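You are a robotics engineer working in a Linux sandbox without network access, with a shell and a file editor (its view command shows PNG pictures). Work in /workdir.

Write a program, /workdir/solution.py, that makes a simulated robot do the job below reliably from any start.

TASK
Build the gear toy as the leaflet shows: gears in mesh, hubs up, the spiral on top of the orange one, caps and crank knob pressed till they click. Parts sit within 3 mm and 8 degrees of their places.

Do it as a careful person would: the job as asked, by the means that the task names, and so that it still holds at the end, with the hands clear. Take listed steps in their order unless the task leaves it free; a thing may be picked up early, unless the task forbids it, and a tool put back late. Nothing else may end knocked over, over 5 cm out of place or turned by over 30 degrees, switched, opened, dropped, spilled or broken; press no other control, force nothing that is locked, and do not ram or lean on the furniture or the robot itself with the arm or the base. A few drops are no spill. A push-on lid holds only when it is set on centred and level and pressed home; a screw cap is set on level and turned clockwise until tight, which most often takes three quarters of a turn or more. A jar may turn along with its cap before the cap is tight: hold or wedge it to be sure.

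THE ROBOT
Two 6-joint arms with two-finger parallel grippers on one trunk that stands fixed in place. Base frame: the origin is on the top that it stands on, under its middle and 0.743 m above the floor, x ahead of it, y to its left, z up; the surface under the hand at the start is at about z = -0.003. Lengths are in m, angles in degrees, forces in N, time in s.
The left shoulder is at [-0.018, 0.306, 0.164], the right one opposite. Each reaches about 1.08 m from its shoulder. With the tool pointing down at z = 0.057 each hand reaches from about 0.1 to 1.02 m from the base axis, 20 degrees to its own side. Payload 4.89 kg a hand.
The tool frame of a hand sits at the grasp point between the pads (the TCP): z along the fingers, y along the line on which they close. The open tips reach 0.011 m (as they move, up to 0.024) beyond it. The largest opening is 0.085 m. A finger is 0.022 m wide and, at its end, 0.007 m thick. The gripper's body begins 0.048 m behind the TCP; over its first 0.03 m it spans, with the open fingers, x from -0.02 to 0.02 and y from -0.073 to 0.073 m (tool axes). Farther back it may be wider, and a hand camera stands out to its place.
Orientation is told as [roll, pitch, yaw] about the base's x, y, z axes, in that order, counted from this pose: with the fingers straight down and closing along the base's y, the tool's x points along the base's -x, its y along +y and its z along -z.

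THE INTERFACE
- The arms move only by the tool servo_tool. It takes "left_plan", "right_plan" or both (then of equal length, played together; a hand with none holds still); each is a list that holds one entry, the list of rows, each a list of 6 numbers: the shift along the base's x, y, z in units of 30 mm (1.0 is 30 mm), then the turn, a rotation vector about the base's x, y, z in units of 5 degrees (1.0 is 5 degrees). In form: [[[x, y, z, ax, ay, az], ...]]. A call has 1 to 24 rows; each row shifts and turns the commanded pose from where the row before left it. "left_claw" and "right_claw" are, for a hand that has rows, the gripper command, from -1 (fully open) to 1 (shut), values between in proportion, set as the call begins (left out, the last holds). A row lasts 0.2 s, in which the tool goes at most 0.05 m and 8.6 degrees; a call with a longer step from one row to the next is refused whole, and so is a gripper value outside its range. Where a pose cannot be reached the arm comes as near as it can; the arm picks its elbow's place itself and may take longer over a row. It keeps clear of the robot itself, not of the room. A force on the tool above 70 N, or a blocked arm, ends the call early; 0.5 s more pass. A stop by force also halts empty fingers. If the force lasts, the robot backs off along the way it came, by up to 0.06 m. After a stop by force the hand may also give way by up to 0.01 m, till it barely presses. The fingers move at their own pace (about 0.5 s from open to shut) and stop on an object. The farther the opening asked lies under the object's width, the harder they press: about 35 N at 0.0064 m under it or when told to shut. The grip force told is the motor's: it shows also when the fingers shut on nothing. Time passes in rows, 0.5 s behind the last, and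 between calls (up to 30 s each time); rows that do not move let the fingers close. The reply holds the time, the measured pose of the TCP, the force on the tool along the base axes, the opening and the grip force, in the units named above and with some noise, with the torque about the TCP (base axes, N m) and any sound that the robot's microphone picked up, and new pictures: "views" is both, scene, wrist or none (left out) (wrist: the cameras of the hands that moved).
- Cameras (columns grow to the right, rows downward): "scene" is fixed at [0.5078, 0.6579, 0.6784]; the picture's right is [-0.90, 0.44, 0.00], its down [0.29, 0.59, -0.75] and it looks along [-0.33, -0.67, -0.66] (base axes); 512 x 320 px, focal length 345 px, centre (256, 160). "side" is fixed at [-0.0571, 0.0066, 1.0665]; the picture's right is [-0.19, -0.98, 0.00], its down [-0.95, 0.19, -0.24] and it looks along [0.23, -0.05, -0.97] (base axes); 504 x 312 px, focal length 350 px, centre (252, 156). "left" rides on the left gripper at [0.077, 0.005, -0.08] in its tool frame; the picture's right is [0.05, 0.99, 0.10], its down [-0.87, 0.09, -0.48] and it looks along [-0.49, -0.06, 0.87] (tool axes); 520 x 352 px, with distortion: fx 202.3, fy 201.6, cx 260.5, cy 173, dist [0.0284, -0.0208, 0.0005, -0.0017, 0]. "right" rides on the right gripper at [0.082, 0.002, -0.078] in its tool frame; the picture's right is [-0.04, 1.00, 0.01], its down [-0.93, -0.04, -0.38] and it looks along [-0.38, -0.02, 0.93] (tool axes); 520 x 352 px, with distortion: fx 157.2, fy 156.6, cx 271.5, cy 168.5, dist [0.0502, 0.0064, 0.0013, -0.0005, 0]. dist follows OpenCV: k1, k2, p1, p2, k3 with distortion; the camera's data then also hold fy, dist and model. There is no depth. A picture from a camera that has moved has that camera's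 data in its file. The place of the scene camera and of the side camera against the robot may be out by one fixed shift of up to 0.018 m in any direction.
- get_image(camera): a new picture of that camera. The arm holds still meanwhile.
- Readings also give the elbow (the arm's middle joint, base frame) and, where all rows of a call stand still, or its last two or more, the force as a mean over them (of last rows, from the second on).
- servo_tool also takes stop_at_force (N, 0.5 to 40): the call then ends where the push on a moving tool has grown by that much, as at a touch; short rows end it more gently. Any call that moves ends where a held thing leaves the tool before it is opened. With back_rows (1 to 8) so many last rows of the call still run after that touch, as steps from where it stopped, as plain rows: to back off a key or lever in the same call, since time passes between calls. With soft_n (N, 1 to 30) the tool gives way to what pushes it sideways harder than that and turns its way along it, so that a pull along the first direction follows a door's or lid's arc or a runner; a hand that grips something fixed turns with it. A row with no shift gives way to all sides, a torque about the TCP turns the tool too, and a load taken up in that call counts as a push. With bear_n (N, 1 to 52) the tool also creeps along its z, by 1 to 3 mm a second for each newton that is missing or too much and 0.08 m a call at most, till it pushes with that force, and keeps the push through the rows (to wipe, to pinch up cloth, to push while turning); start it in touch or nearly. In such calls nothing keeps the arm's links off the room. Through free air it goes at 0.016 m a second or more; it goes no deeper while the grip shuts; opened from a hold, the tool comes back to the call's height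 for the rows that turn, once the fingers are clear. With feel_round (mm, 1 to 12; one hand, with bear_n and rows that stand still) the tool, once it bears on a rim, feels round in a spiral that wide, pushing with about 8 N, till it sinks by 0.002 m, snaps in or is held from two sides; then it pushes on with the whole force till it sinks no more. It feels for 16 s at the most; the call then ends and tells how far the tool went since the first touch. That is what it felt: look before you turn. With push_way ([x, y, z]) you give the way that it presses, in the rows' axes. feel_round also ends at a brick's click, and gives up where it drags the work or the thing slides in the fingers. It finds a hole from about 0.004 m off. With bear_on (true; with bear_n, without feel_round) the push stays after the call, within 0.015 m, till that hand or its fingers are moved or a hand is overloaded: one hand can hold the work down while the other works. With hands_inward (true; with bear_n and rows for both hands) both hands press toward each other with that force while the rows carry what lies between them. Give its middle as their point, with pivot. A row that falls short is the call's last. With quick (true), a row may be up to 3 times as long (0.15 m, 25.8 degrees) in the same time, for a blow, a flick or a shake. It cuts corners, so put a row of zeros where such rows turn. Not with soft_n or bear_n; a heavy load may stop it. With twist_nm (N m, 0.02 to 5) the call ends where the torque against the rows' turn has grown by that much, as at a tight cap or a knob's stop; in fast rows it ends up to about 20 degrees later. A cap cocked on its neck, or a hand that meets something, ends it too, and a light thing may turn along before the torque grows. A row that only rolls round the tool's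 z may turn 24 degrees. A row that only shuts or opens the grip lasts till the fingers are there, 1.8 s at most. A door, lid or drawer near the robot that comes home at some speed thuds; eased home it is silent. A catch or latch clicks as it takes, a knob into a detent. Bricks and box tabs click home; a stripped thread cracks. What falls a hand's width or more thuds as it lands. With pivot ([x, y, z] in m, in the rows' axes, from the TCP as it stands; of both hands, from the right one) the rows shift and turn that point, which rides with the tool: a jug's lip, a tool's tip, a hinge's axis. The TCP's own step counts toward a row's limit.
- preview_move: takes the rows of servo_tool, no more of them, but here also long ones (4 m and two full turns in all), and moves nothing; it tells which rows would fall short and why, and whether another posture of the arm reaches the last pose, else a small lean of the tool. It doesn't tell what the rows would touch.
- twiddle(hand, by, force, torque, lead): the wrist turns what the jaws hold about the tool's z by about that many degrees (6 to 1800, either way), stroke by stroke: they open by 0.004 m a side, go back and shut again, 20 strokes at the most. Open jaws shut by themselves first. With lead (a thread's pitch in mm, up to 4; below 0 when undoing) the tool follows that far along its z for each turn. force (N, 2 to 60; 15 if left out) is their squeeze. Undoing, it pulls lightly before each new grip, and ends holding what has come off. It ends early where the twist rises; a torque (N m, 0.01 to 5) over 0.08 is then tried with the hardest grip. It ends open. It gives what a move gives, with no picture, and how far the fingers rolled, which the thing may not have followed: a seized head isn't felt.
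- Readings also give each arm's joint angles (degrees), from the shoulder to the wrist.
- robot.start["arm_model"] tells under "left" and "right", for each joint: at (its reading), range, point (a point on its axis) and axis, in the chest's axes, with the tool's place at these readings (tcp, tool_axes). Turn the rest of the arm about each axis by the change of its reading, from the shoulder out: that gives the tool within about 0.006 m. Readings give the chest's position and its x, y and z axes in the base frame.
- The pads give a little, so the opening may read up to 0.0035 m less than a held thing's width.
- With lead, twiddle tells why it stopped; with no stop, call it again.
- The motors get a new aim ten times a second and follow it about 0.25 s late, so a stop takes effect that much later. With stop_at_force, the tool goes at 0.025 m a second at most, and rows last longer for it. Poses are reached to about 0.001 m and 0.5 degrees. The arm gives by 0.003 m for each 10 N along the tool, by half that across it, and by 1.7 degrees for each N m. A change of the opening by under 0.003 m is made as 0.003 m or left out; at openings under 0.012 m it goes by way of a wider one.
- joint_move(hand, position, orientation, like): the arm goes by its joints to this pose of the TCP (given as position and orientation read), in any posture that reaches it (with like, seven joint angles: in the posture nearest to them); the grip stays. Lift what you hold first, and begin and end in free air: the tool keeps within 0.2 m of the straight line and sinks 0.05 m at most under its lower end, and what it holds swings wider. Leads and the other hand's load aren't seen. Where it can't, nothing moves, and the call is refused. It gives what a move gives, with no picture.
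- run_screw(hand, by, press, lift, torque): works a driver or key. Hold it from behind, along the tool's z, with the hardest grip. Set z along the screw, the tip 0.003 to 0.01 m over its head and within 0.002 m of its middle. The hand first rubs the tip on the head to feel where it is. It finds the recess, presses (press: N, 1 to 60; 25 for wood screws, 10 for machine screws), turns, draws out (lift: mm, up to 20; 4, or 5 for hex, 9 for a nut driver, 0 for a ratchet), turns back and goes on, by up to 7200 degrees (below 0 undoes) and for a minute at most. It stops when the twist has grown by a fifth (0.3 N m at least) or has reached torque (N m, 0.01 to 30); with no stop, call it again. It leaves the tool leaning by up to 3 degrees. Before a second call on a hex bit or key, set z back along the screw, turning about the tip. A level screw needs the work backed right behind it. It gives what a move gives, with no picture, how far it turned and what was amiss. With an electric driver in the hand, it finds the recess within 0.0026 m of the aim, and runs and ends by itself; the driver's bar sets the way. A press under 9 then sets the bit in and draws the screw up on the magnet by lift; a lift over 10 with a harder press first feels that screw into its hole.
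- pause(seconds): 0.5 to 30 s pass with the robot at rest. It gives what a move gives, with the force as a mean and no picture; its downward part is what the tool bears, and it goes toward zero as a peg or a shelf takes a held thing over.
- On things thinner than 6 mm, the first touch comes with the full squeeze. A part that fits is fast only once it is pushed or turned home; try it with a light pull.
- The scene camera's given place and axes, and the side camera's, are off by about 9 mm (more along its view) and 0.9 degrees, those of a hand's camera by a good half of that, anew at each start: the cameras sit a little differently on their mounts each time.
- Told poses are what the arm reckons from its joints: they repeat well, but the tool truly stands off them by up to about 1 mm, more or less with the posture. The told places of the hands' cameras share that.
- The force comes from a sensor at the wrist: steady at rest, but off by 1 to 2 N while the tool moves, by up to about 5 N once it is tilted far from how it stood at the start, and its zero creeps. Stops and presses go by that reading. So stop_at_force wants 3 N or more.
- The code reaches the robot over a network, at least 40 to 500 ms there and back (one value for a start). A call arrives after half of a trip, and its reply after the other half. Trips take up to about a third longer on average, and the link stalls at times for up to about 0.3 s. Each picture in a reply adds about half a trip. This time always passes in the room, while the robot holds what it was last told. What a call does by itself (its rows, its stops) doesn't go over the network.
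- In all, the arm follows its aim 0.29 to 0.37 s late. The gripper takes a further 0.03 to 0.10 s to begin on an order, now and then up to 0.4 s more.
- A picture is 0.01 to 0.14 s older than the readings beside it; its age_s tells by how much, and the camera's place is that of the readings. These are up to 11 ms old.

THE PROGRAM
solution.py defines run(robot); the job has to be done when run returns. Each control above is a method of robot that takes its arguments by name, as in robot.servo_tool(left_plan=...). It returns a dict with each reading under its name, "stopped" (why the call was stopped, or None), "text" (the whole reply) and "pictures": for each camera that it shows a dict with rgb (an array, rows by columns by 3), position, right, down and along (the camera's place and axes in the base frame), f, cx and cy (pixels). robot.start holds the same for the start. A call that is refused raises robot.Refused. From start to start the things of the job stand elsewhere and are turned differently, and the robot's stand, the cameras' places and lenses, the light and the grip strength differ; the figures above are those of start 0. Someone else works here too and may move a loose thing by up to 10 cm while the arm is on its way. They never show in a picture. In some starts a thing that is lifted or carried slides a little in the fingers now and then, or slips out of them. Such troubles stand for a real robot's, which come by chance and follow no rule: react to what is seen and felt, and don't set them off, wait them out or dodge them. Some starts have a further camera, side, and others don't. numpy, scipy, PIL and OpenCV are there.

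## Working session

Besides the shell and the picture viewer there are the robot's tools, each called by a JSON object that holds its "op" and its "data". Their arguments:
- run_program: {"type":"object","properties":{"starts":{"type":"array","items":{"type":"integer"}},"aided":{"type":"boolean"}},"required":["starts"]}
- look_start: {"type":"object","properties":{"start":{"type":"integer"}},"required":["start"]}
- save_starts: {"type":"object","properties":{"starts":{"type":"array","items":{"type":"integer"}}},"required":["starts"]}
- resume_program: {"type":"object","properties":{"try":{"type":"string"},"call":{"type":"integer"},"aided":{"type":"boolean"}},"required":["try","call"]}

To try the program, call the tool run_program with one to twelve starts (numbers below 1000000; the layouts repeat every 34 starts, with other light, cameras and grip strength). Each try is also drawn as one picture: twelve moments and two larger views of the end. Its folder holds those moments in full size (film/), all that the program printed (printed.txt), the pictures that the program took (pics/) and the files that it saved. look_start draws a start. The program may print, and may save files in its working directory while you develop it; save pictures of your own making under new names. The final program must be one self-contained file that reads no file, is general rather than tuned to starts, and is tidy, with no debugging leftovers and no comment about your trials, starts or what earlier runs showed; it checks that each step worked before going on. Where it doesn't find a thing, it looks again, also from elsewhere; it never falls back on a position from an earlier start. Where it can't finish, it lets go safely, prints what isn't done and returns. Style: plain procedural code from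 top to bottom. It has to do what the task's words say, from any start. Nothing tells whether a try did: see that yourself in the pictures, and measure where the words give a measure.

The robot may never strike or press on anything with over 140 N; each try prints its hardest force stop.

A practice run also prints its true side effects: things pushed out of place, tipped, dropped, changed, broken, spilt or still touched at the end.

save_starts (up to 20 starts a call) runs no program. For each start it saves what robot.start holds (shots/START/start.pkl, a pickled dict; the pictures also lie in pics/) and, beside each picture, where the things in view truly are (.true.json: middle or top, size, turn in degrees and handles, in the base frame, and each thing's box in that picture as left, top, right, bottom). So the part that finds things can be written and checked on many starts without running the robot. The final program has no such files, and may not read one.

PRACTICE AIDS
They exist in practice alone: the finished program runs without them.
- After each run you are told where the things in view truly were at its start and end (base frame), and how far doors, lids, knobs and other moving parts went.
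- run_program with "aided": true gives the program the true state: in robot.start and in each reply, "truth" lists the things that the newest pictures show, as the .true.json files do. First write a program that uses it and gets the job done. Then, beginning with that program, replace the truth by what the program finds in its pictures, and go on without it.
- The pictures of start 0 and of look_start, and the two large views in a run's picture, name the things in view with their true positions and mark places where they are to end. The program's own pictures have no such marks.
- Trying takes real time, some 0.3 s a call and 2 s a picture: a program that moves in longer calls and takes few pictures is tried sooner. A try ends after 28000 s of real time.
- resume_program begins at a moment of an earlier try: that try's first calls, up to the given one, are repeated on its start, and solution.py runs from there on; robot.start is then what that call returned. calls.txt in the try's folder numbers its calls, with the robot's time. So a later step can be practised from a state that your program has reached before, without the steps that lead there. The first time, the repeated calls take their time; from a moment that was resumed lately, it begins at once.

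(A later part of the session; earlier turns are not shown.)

```bash
cd /workdir; ls; ls src dev; wc -l src/*.py; cat build.sh; cat src/a_head.py
```

```text
__pycache__
build.sh
dev
pics
runs
shots
solution.py
src
start0
dev:
P24.pkl
P24b.pkl
a.png
a0.png
a13.png
b.png
c.png
common.py
ed.py
fitcol.py
fitcol2.py
fitcol3.py
fitcol4.py
g1.png
g2.png
g3.png
geo.py
head0.py
kin.py
logtail.py
lst.py
m_scene0.png
m_scene1.png
m_scene2.png
m_side0.png
m_side1.png
m_side2.png
mont.py
o1.txt
o2.txt
off.py
probe_survey.py
showfit.py
summ.py
t1.py
t10.py
t11.py
t12.py
t2.py
t3.py
t4.py
t5.py
t6.py
t7.py
t8.py
t9.py
tr.sh
x_knob.py
x_pull.py

src:
a_head.py
b_room.py
c_move.py
d_see.py
e_plan.py
f_survey.py
g_work.py
  291 src/a_head.py
  100 src/b_room.py
  155 src/c_move.py
  421 src/d_see.py
  129 src/e_plan.py
  193 src/f_survey.py
  249 src/g_work.py
 1538 total
#!/bin/bash
cd /workdir
if [ "$1" = final ]; then cat src/*.py > solution.py; else cat src/*.py dev/logtail.py $2 > solution.py; fi
python -m py_compile solution.py && wc -l solution.py
"""Build the gear toy: five gears, the spiral disc, five caps and the crank knob.

The hand cameras survey the table and calibrate themselves on the board. Each part is then
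measured from close by, picked, measured again in the fingers, set home by touch and checked.
Poses are 4x4 matrices in the base frame; lengths are in m, angles in degrees, forces in N.
"""
import re
from types import SimpleNamespace

import cv2
import numpy as np
from scipy import ndimage
from scipy.sparse.csgraph import dijkstra
from scipy.spatial.transform import Rotation

# The toy at scale 1. Axle places are in the board's frame, whose origin is the middle of its top.
BOARD = np.array([0.2973, 0.1468, 0.0198])
AXLES = np.array([[-0.0873, -0.0059], [-0.0223, 0.0316], [0.01945, -0.01825],
                  [0.0655, 0.0203], [0.1009, -0.0151]])
AXLE_HEIGHTS = [0.0295, 0.0295, 0.0295, 0.0385, 0.0295]
AXLE_RADIUS = 0.0047
GEARS = ["red", "yellow", "blue", "orange", "green"]
CLICKING = ["cap", "knob"]
TEETH = {"red": 20, "yellow": 10, "blue": 16, "orange": 8, "green": 12}
MODULE = 0.005
TOOTH = np.array([[-0.0060, 0.00365], [-0.0031, 0.0034], [-0.0001, 0.0029], [0.0036, 0.00105]])
HUB_RADII = {"red": 0.0126, "yellow": 0.0126, "blue": 0.0126, "orange": 0.0143, "green": 0.0126}
PLATE_TOP, HUB_TOP, BORE_RADIUS = 0.0100, 0.0206, 0.0050
CRANK_ARM, CRANK_HOLE_RADIUS = 0.0327, 0.0039
DISC_RADIUS, DISC_TOP = 0.0248, 0.0090
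SPIRAL_START, SPIRAL_GROWTH, SPIRAL_SWEEP, SPIRAL_WIDTH = 0.0058, 0.0171, -510, 0.0023
CAP_RADIUS, CAP_TOP, CAP_LIFT = 0.0104, 0.0148, 0.0008
KNOB_RADIUS, KNOB_TOP, PEG_RADIUS, PEG_LENGTH = 0.0083, 0.0333, 0.0040, 0.0073
BLOCK = np.array([0.040, 0.040, 0.013])
SHEET_RATIO, SHEET_LEAN, STAND_DEPTH = 0.707, 27.0, 0.46

# Hue, saturation and brightness (the table's is 1) of each kind of thing.
COLOURS = {"red": (0, 0.6, 0.6), "yellow": (43, 0.68, 0.85), "blue": (220, 0.62, 0.65),
           "orange": (20, 0.7, 0.7), "green": (131, 0.48, 0.48), "disc": (33, 0.36, 0.8),
           "cap": (20, 0.33, 0.42), "knob": (33, 0.39, 1.0), "block": (33, 0.38, 1.0),
           "board": (33, 0.38, 1.15)}
# The leaflet's coloured pictures, by which its stand is located: red, green, blue and wood.
SHEET_PRINT = ["...www.........r........w....www.bb.....",
               "..wWWWWWww...rrrrw..wwwwWw...rrr.bb.ww..",
               "...wwwwWWw...wwwwwwwrrrwwwwwwwwwwwwwwww.",
               "................wwwwwrwwwwwww.....wwww..",
               ".........w..................w...........",
               "...........ww...........................",
               ".wwwwWw.......ggww..wwwwww....wrww..w...",
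               ".....wwww..bb.wwww..ww..wwww...ww.......",
               "...b.wwww...wwwww....bb....w............",
               ".............ww.........................",
               "............wrrWWwww.....wwWWWWWwwwwwww.",
               "...........wWrrWw...wWww.wWrrWWw..wwwww.",
               "..wrrwwww..wwwWWwbb.wwww.wrrrrwbbb.wgww.",
               "..wwrw...........wwwwww..wWWrWw...wwwww.",
               "........................................"]
PRINT_TINTS = {".": (0, 0), "w": (0.1, 0.15), "W": (0.2, 0.25), "r": (0.45, 0.03),
               "g": (-0.15, 0.15), "b": (-0.12, -0.2)}

# The robot. The left arm is the mirror image of the right one.
MIRROR = {"left": np.array([1.0, -1.0, 1.0]), "right": np.ones(3)}
OTHER = {"left": "right", "right": "left"}
UP = np.array([0.0, 0.0, 1.0])
ALL_ROUND = np.arange(0, 360, 10)
SHOULDER = np.array([0.06, -0.42, 0.164])
UPPER_ARM, FOREARM, WRIST_STEP, WRIST_TO_TCP = 0.425, 0.392, 0.1, 0.242
JOINT_LOW = np.array([-110, -70, 12, -55, 20, -168])
JOINT_HIGH = np.array([110, 100, 161, 265, 160, 168])
LINK_RADII = np.array([0.06, 0.06, 0.05, 0.055, 0.038, 0.04, 0.04, 0.04])
PARK_JOINTS = np.array([-5.0, -25.0, 78.0, 53.0, 90.0, 0.0])
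PARKINGS = [PARK_JOINTS, np.array([30.0, 0.0, 20.0, 20.0, 90.0, 0.0]), np.array([80.0, 0.0, 15.0, 15.0, 90.0, 0.0])]
MAX_OPENING = 0.085
ROW_UNITS = np.array([0.03, 0.03, 0.03, 5, 5, 5])
GIVE_PER_NEWTON = 0.0003
UNSEEN_LEAFLET_X, UNSEEN_WALL_Y, TABLE_WIDTH = 0.37, -0.53, 1.2
TRAVEL_FLOOR, HOVER, PLACE_HOVER = 0.06, 0.08, 0.055
PAD_HALF, TIP_GAP, RELEASE, SEATED = 0.011, 0.0018, 0.006, 0.0022
MAX_SETBACKS = 7


class Setback(Exception):
    """A step did not work; the caller may look again and retry."""


# ---------------------------------------------------------------- geometry

def shifted(x=0.0, y=0.0, z=0.0):
    """Translation(s) as 4x4 matrices."""
    x, y, z = np.broadcast_arrays(x, y, z)
    pose = np.tile(np.eye(4), x.shape + (1, 1))
    pose[..., :3, 3] = np.stack([x, y, z], -1)
    return pose


def turned(x=0.0, y=0.0, z=0.0):
    """Rotation vector(s) in degrees as 4x4 matrices."""
    vector = np.stack(np.broadcast_arrays(x, y, z), -1).astype(float)
    pose = np.tile(np.eye(4), vector.shape[:-1] + (1, 1))
    matrices = Rotation.from_rotvec(vector.reshape(-1, 3), degrees=True).as_matrix()
    pose[..., :3, :3] = matrices.reshape(vector.shape + (3,))
    return pose


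def inverse(pose):
    return np.linalg.inv(pose)


def carried(pose, points):
    """Points of a frame, given in its parent's frame."""
    return points @ np.swapaxes(pose[..., :3, :3], -1, -2) + pose[..., None, :3, 3]


def tool_down(yaw, lean):
    """Tool orientation; a positive lean lifts the camera side and keeps the jaws level."""
    return turned(z=yaw) @ turned(y=lean) @ turned(y=180)


def difference(start, end):
    """Shift and rotation vector that lead from one pose to another."""
    turn = Rotation.from_matrix(end[..., :3, :3] @ np.swapaxes(start[..., :3, :3], -1, -2))
    return np.concatenate([end[..., :3, 3] - start[..., :3, 3], turn.as_rotvec(degrees=True)], -1)


def length(vectors):
    return np.linalg.norm(vectors, axis=-1)


def dot(a, b):
    return (a * b).sum(-1)


def heading(vector):
    return np.degrees(np.arctan2(vector[1], vector[0]))


def wrapped(angle, period=360.0):
    return (angle + period / 2) % period - period / 2


def tilt_of(pose):
    return np.degrees(np.arccos(np.clip(pose[..., 2, 2], -1, 1)))


def changed(thing, **fields):
    """A copy of a record with some other fields."""
    return SimpleNamespace(**{**vars(thing), **fields})


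def combinations(*axes):
    """Every combination of the given values, one flat array per axis."""
    return [a.ravel() for a in np.meshgrid(*axes, indexing="ij")]


def ring(radius, z, x=0.0, y=0.0, count=28):
    angle = np.arange(count) * 2 * np.pi / count
    return np.c_[x + radius * np.cos(angle), y + radius * np.sin(angle), np.full(count, z)]


def segment_distance(a, b, c, d):
    """Distance between the segments a-b and c-d."""
    u, v, w = b - a, d - c, a - c
    uu, uv, vv, uw, vw = dot(u, u) + 1e-12, dot(u, v), dot(v, v) + 1e-12, dot(u, w), dot(v, w)
    s = np.clip((uv * vw - vv * uw) / (uu * vv - uv * uv + 1e-14), 0, 1)
    t = np.clip((uv * s + vw) / vv, 0, 1)
    s = np.clip((uv * t - uw) / uu, 0, 1)
    return length(w + s[..., None] * u - t[..., None] * v)


def solid_distance(points, solid):
    """Signed distance of points to a solid: (round?, middle, half sizes)."""
    is_round, middle, half = solid
    local = np.abs(points - middle)
    if is_round:
        excess = np.stack([length(local[..., :2]) - half[0], local[..., 2] - half[2]], -1)
    else:
        excess = local - half
    return length(np.maximum(excess, 0)) + np.minimum(excess.max(-1), 0)


def cylinder(radius, bottom, top, x=0.0, y=0.0):
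    return True, np.array([x, y, (bottom + top) / 2]), np.array([radius, radius, (top - bottom) / 2])


def box(size, x=0.0, y=0.0, z=0.0):
    return False, np.array([x, y, z]), np.array(size) / 2


# ---------------------------------------------------------------- the robot's shape

def arm_shape(hand, joints):
    """Tool pose and the end points of the eight link capsules at these joint angles."""
    q = np.radians(np.moveaxis(np.asarray(joints, float), -1, 0))[..., None]
    ahead = np.cos(q[0]) * [1, 0, 0] + np.sin(q[0]) * [0, 1, 0]
    side = np.cross(UP, ahead)
    upper = np.sin(q[1]) * ahead + np.cos(q[1]) * UP
    fore = np.sin(q[1] + q[2]) * ahead + np.cos(q[1] + q[2]) * UP
    pitch = q[1] + q[2] - q[3]
    step = np.cos(pitch) * ahead - np.sin(pitch) * UP
    z = np.cross(side, step) * np.sin(q[4]) + side * np.cos(q[4])
    x = -step * np.cos(q[5]) - np.cross(z, step) * np.sin(q[5])
    column = SHOULDER + 0 * side
    shoulder = column + 0.138 * side
    elbow = shoulder + UPPER_ARM * upper - 0.131 * side
    wrist1 = elbow + FOREARM * fore
    wrist2 = wrist1 + 0.127 * side
    wrist3 = wrist2 + WRIST_STEP * step
    spans = [(column, UP, -0.1, 0.02), (shoulder, side, -0.1, 0.02), (shoulder, upper, 0, 0.4),
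             (elbow, side, 0.02, 0.14), (elbow, fore, 0.01, 0.39), (wrist1, side, -0.02, 0.12),
             (wrist2, step, -0.01, 0.11), (wrist3, z, -0.02, 0.06)]
    mirror = MIRROR[hand]
    starts = np.stack([p + a * way for p, way, a, _ in spans], -2) * mirror
    ends = np.stack([p + b * way for p, way, _, b in spans], -2) * mirror
    pose = shifted(*np.moveaxis((wrist3 + WRIST_TO_TCP * z) * mirror, -1, 0))
    pose[..., :3, :3] = np.stack([x * mirror, np.cross(z * mirror, x * mirror), z * mirror], -1)
    return pose, starts, ends


def joints_for(hand, pose):
    """Joint angles of the elbow-up posture for a tool pose; NaN where it is out of reach."""
    x, z, place = (pose[..., :3, k] * MIRROR[hand] for k in (0, 2, 3))
    wrist = place - WRIST_TO_TCP * z - SHOULDER
    with np.errstate(invalid="ignore", divide="ignore"):
        pan = np.arctan2(wrist[..., 1], wrist[..., 0]) - np.arcsin(0.134 / length(wrist[..., :2]))
        ahead = np.stack([np.cos(pan), np.sin(pan), 0 * pan], -1)
        pitch = np.arctan2(-dot(z, ahead), -z[..., 2])
        step = np.cos(pitch)[..., None] * ahead - np.sin(pitch)[..., None] * UP
        wrist = wrist - WRIST_STEP * step
        out, high = dot(wrist, ahead), wrist[..., 2]
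        elbow = np.arccos((out ** 2 + high ** 2 - UPPER_ARM ** 2 - FOREARM ** 2)
                          / (2 * UPPER_ARM * FOREARM))
        lift = np.arctan2(out, high) - np.arctan2(FOREARM * np.sin(elbow),
                                                  UPPER_ARM + FOREARM * np.cos(elbow))
        bend = np.arccos(dot(z, np.cross(UP, ahead)))
    roll = np.arctan2(-dot(np.cross(z, step), x), -dot(step, x))
    return np.degrees(np.stack([pan, lift, elbow, lift + elbow - pitch, bend, roll], -1))


def tip_reach(opening):
    """How far the fingertips reach beyond the TCP at this opening."""
    return np.sqrt(0.0575 ** 2 - (opening / 2 - 0.0057) ** 2) - 0.033


def hand_spheres(opening):
    """Rows of x, y, z, radius and the margin that the robot keeps from itself (tool frame)."""
    tip, half = tip_reach(opening), opening / 2
    swing = 0.57 - np.arcsin((half - 0.0057) / 0.0575)
    rows = [[0, 0, z, 0.04, 0.02] for z in (-0.095, -0.125, -0.155)]
    rows += [[0.083, 0, -0.095, 0.028, -0.007], [0.05, 0, -0.115, 0.015, 0]]
    for s in (1, -1):
        for x in (-0.0085, -0.003, 0.003, 0.0085):
            rows += [[x, s * (half + 0.0035), tip - 0.003, 0.0035, 0.007]]
        for x in (-0.007, 0.007):
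            rows += [[x, s * (half + 0.0045), tip - 0.011, 0.0045, 0.007],
                     [x, s * (half + 0.007), tip - 0.02, 0.005, 0.007],
                     [x, s * (half + 0.008), tip - 0.031, 0.0075, 0.007]]
        rows += [[0, s * (half + 0.01), tip - 0.044, 0.014, 0.008],
                 [0, s * (half + 0.02), tip - 0.052, 0.014, 0.008],
                 [0, s * (half / 2 + 0.012), tip - 0.07, 0.02, 0.002],
                 [0, s * (0.025 + 0.032 * np.cos(swing)), 0.032 * np.sin(swing) - 0.083, 0.015, 0.007]]
    return np.array(rows)


MAST = (np.array([0.0, 0.0, 0.09]), np.array([-0.16, 0.0, 0.7]), 0.018)
MAST_FOOT = cylinder(0.05, -0.1, 0.048)
MAST_BRACKET = box([0.19, 0.048, 0.02], x=-0.022, z=0.11)
BASE_PLATES = [box([0.19, 0.19, 0.024], *(SHOULDER * m)[:2]) for m in MIRROR.values()]


def self_clearance(job, hand, joints, opening):
    """Room left between an arm at these joint angles (n x 6) and the rest of the robot."""
    pose, starts, ends = arm_shape(hand, joints)
    spheres = hand_spheres(opening)
    centres = carried(pose, spheres[:, :3])
    a, b = np.concatenate([starts, centres], 1), np.concatenate([ends, centres], 1)
    radii = np.r_[LINK_RADII + 0.0205, spheres[:, 3] + spheres[:, 4]]

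    def gap(first, c, d, radius):
        return (segment_distance(a[:, first:], b[:, first:], c, d) - radii[first:] - radius).min(1)

    gaps = [gap(first, starts[:, [k]], ends[:, [k]], radii[k] - slack)
            for k, first, slack in ((0, 4, 0), (1, 5, 0), (2, 5, 0), (4, 8, 0.015))]
    gaps.append(gap(2, *MAST))
    other = job.pose[OTHER[hand]]
    _, other_starts, other_ends = arm_shape(OTHER[hand], joints_for(OTHER[hand], other))
    gaps += [gap(2, other_starts[k], other_ends[k], radii[k]) for k in range(8)]
    gaps.append(gap(2, *carried(other, np.array([[0.02, 0, -0.12], [0.01, 0, -0.05]])), 0.1))
    feet = [cylinder(0.095, -0.1, 0.083, *(SHOULDER * m)[:2]) for m in MIRROR.values()]
    gaps += [(solid_distance(centres, solid) - radii[8:]).min(1) for solid in feet + [MAST_FOOT]]
    gaps.append(0.002 * np.minimum(joints - JOINT_LOW, JOINT_HIGH - joints).min(1))
    return np.nan_to_num(np.min(gaps, 0), nan=-1.0)
```

```bash
cd /workdir; cat src/b_room.py src/c_move.py
```

```text
# ---------------------------------------------------------------- the room's shape

def outer_radius(kind):
    if kind in TEETH:
        return TEETH[kind] * MODULE / 2 + TOOTH[-1, 0]
    return {"disc": DISC_RADIUS, "cap": CAP_RADIUS, "knob": KNOB_RADIUS}[kind]


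def tiers(job, kind):
    """A part as stacked cylinders (radius, bottom, top); the last one is where it is gripped."""
    if kind in TEETH:
        rows = [[outer_radius(kind), 0, PLATE_TOP], [HUB_RADII[kind], PLATE_TOP, HUB_TOP]]
    else:
        rows = {"disc": [[DISC_RADIUS, 0, DISC_TOP]], "cap": [[CAP_RADIUS, 0, CAP_TOP]],
                "knob": [[PEG_RADIUS, -PEG_LENGTH, 0], [KNOB_RADIUS, 0, KNOB_TOP]]}[kind]
    return np.array(rows) * job.scale


def resting(job, kind):
    """How a part lies on the table, about the middle of its footprint."""
    if kind != "knob":
        return np.eye(4)
    return shifted(-0.45 * KNOB_TOP * job.scale, 0, KNOB_RADIUS * job.scale) @ turned(y=90)


def sheet_pose(foot):
    """Frame of the leaflet's printed face, from the frame of the middle of its lower edge."""
    return foot @ turned(x=90 - SHEET_LEAN)


def table_depth(job):
    """How far ahead the table is known to go, in the wall's frame: to the back of the leaflet."""
    return (inverse(job.wall) @ job.leaflet.pose @ shifted(y=job.leaflet.width * STAND_DEPTH))[0, 3]


def obstacles(job, handled=None):
    """Everything that the arms must keep off, as (pose, solid), but for a part that is being handled."""
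    solids = [(np.eye(4), MAST_BRACKET), (job.wall, box([4, 1, 4], y=-0.505)),
              (job.wall, box([4, 1, 0.2], y=TABLE_WIDTH + 0.56))]
    if job.leaflet is None:
        solids.append((sheet_pose(shifted(UNSEEN_LEAFLET_X) @ turned(z=-90)),
                       box([0.8, 0.32, 0.3], y=0.16, z=-0.15)))
    else:
        width, height = job.leaflet.width, job.leaflet.width * SHEET_RATIO
        solids.append((sheet_pose(job.leaflet.pose),
                       box([width + 0.02, height + 0.02, 0.308], y=height / 2, z=-0.15)))
        solids.append((job.wall, box([1, 4, 4], x=table_depth(job) + 0.51)))
    if job.board is not None:
        size = BOARD * job.scale
        solids.append((job.board, box(size, z=-size[2] / 2)))
        solids += [(job.board, cylinder(AXLE_RADIUS, 0, top * job.scale, *place * job.scale))
                   for place, top in zip(AXLES, AXLE_HEIGHTS)]
    if job.block is not None:
        solids.append((job.block, box(BLOCK, z=BLOCK[2] / 2)))
    for part in job.parts:
        if part.pose is not None and (handled is None or part.name != handled.name):
            solids += [(part.pose, cylinder(*tier)) for tier in tiers(job, part.kind)]
    return solids


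def load_spheres(job, kind, in_hand):
    """Spheres (x, y, z, radius in the tool frame) that stand for a held part."""
    radius, bottom, _ = tiers(job, kind)[0]
    centres = np.r_[ring(radius - 0.004, bottom + 0.004, count=14),
                    ring(radius / 2, bottom + 0.004, count=6)]
    return np.c_[carried(in_hand, centres), np.full(len(centres), 0.005)]


def room_clearance(job, hand, joints, opening, solids, load=None, floor=-0.02):
    """Room left between an arm and the solids; fingers and load stay `floor` above the table."""
    pose, starts, ends = arm_shape(hand, joints)
    spheres = hand_spheres(opening)[:, :4]
    if load is not None:
        spheres = np.r_[spheres, load]
    centres, radii = [carried(pose, spheres[:, :3])], [spheres[:, 3]]
    for link, count in ((1, 2), (3, 2), (4, 7), (5, 3), (6, 3), (7, 2)):
        share = np.linspace(0, 1, count)[:, None]
        centres.append(starts[:, [link]] * (1 - share) + ends[:, [link]] * share)
        radii.append(np.full(count, LINK_RADII[link]))
    centres, radii = np.concatenate(centres, 1), 1.3 * np.concatenate(radii)
    gaps = centres[..., 2] - job.table - np.where(radii < 0.02, floor, max(floor, 0))
    for place, solid in solids:
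        gaps = np.minimum(gaps, solid_distance(carried(inverse(place), centres), solid))
    return np.nan_to_num((gaps - radii).min(1), nan=-1.0)


def clearance(job, hand, poses, opening, solids, load=None, floor=-0.02):
    """Room left at each of these tool poses; negative where a pose cannot be taken."""
    joints = joints_for(hand, poses)
    room = np.full(len(poses), -1.0)
    valid = ((joints > JOINT_LOW) & (joints < JOINT_HIGH)).all(1)
    if valid.any():
        room[valid] = self_clearance(job, hand, joints[valid], opening)
        valid = room > -0.01
    if valid.any():
        room[valid] = np.minimum(room[valid], room_clearance(job, hand, joints[valid], opening,
                                                             solids, load, floor))
    return room


# ---------------------------------------------------------------- moving

def note(job, reply):
    """Keep the readings of a reply."""
    job.reply = reply
    job.clicked |= bool(re.search("heard:.*(snap|click)", reply.get("text", "")))
    for hand in MIRROR:
        if hand + "_position" in reply:
            pose = shifted(*reply[hand + "_position"])
            pose[:3, :3] = Rotation.from_euler("xyz", reply[hand + "_orientation"],
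                                               degrees=True).as_matrix()
            job.pose[hand] = pose @ turned(y=180)
            job.width[hand] = reply[hand + "_width"]
    return reply


def servo(job, hand, steps, opening=None, **options):
    """Run steps (shift in m, turn in degrees) in one call; tell why it stopped, if it did."""
    options[hand + "_plan"] = [(np.reshape(steps, (-1, 6)) / ROW_UNITS).tolist()]
    if opening is not None:
        options[hand + "_claw"] = float(np.clip(1 - 2 * opening / MAX_OPENING, -1, 1))
    stopped = note(job, job.robot.servo_tool(**options))["stopped"]
    if job.held is not None and job.width[job.held.hand] < 0.6 * job.held.width:
        name, job.held = job.held.part.name, None
        raise Setback("the %s slipped out of the fingers" % name)
    return stopped


def rest(job, hand, rows=2, **options):
    return servo(job, hand, np.zeros((rows, 6)), **options)


def split(step, pace):
    """A step as equal rows of at most `pace` metres."""
    count = int(np.ceil(max(length(step[:3]) / pace, length(step[3:]) / 6, 1)))
    return np.tile(step / min(count, 22), (min(count, 22), 1))


def slide(job, hand, goal, pace=0.02, **options):
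    """Move straight to a pose nearby."""
    return servo(job, hand, split(difference(job.pose[hand], goal), pace), **options)


def rise(job, hand, height, pace=0.02, **options):
    """Move straight up, or down for a negative height."""
    return servo(job, hand, split(np.array([0, 0, height, 0, 0, 0]), pace), **options)


def lower(job, hand, depth, force=5.0, pace=0.002):
    """Go straight down till something is touched; tell whether that happened."""
    return rise(job, hand, -depth, pace, stop_at_force=force) is not None


def trim(job, hand, goal):
    """Take up the last error, in the whole millimetres and half degrees that the arm resolves."""
    grain = np.array([0.001, 0.001, 0.001, 0.5, 0.5, 0.5])
    for _ in range(3):
        error = difference(job.pose[hand], goal) / grain
        step = np.where(np.abs(error) > 0.6, np.round(error), 0)
        if not step.any():
            break
        servo(job, hand, np.r_[split(step * grain, 0.01), np.zeros((1, 6))])


def between(a, b, spacing):
    return np.linspace(a, b, int(np.abs(b - a).max() / spacing) + 2)


def find_path(job, hand, goal, opening, load):
    """Joint-space corners of a free path to a pose: the shortest way through a lazy roadmap."""
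    solids = obstacles(job)

    def room(joints):
        return np.c_[self_clearance(job, hand, joints, opening),
                     room_clearance(job, hand, joints, opening, solids, load, TRAVEL_FLOOR)]

    poses = np.array([job.pose[hand], goal])
    ends = joints_for(hand, poses)
    if np.isnan(ends).any():
        raise Setback("a pose is out of reach")
    needed = np.minimum(room(ends).min(0) - 0.002, 0.015)
    lifted = joints_for(hand, shifted(z=[[0.04], [0.1], [0.2], [0.3]]) @ poses).reshape(-1, 6)
    seeds = np.r_[ends, lifted[~np.isnan(lifted).any(1)], [PARK_JOINTS]]
    mixed = job.random.dirichlet(np.full(len(seeds), 0.25), 120) @ seeds
    mixed += job.random.normal(0, 14, mixed.shape) * job.random.random((len(mixed), 1))
    nodes = np.r_[seeds, mixed]
    nodes = nodes[(room(nodes) >= needed).all(1)]
    cost = length((nodes[:, None] - nodes) * [1, 1, 1, 0.6, 0.6, 0.3]) + 3
    free = set()
    for _ in range(1200):
        previous = dijkstra(cost, indices=1, return_predecessors=True)[1]
        if previous[0] < 0:
            break
        route = [0]
        while route[-1] != 1:
            route.append(previous[route[-1]])
        for a, b in zip(route, route[1:]):
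            if (a, b) not in free and (room(between(nodes[a], nodes[b], 2.0)) < needed).any():
                cost[a, b] = cost[b, a] = 0
                break
            free.add((a, b))
        else:
            return nodes[route]
    raise Setback("no free path")


def path_steps(hand, corners, pace):
    """Rows that follow a joint-space path, slower at both of its ends."""
    joints = np.concatenate([between(a, b, 0.1) for a, b in zip(corners, corners[1:])])
    poses = arm_shape(hand, joints)[0]
    fine = difference(poses[:-1], poses[1:])
    effort = np.max([length(fine[:, :3]) / pace, length(fine[:, 3:]) / 7.8,
                     np.abs(np.diff(joints, axis=0)).max(1) / 10], 0)
    progress = np.r_[0, np.cumsum(effort)]
    shares = np.r_[0, 0.5, np.ones(int(progress[-1])), 0.5].cumsum()
    picked = np.round(np.interp(shares / shares[-1] * progress[-1], progress, np.arange(len(poses))))
    poses = poses[picked.astype(int)]
    return difference(poses[:-1], poses[1:])


def in_reach(job, hand, steps):
    """Ask the robot whether it can follow these steps."""
    try:
        reply = job.robot.preview_move(**{hand + "_plan": [(steps / ROW_UNITS).tolist()]})
    except job.robot.Refused:
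        return False
    return "fall short" not in reply["text"]


def travel(job, hand, goal, opening=None):
    """Move through free air to a pose, round whatever is in the way."""
    load = None
    if job.held is not None and job.held.hand == hand:
        load, opening = load_spheres(job, job.held.part.kind, job.held.pose), None
    for _ in range(5):
        corners = find_path(job, hand, goal, max(opening or 0, job.width[hand]), load)
        steps = path_steps(hand, corners, 0.045 if load is None else 0.035)
        for chunk in np.array_split(steps, -(-len(steps) // 24)):
            if not in_reach(job, hand, chunk):
                break
            stopped = servo(job, hand, chunk, opening)
            if stopped:
                raise Setback("a move was stopped: " + stopped)
        else:
            if length(difference(job.pose[hand], goal)[:3]) < 0.005:
                return
    raise Setback("the arm cannot get to a pose")


def park(job, hand, joints=PARK_JOINTS):
    goal = arm_shape(hand, joints)[0]
    if length(difference(job.pose[hand], goal)[:3]) > 0.01:
        travel(job, hand, goal)
```

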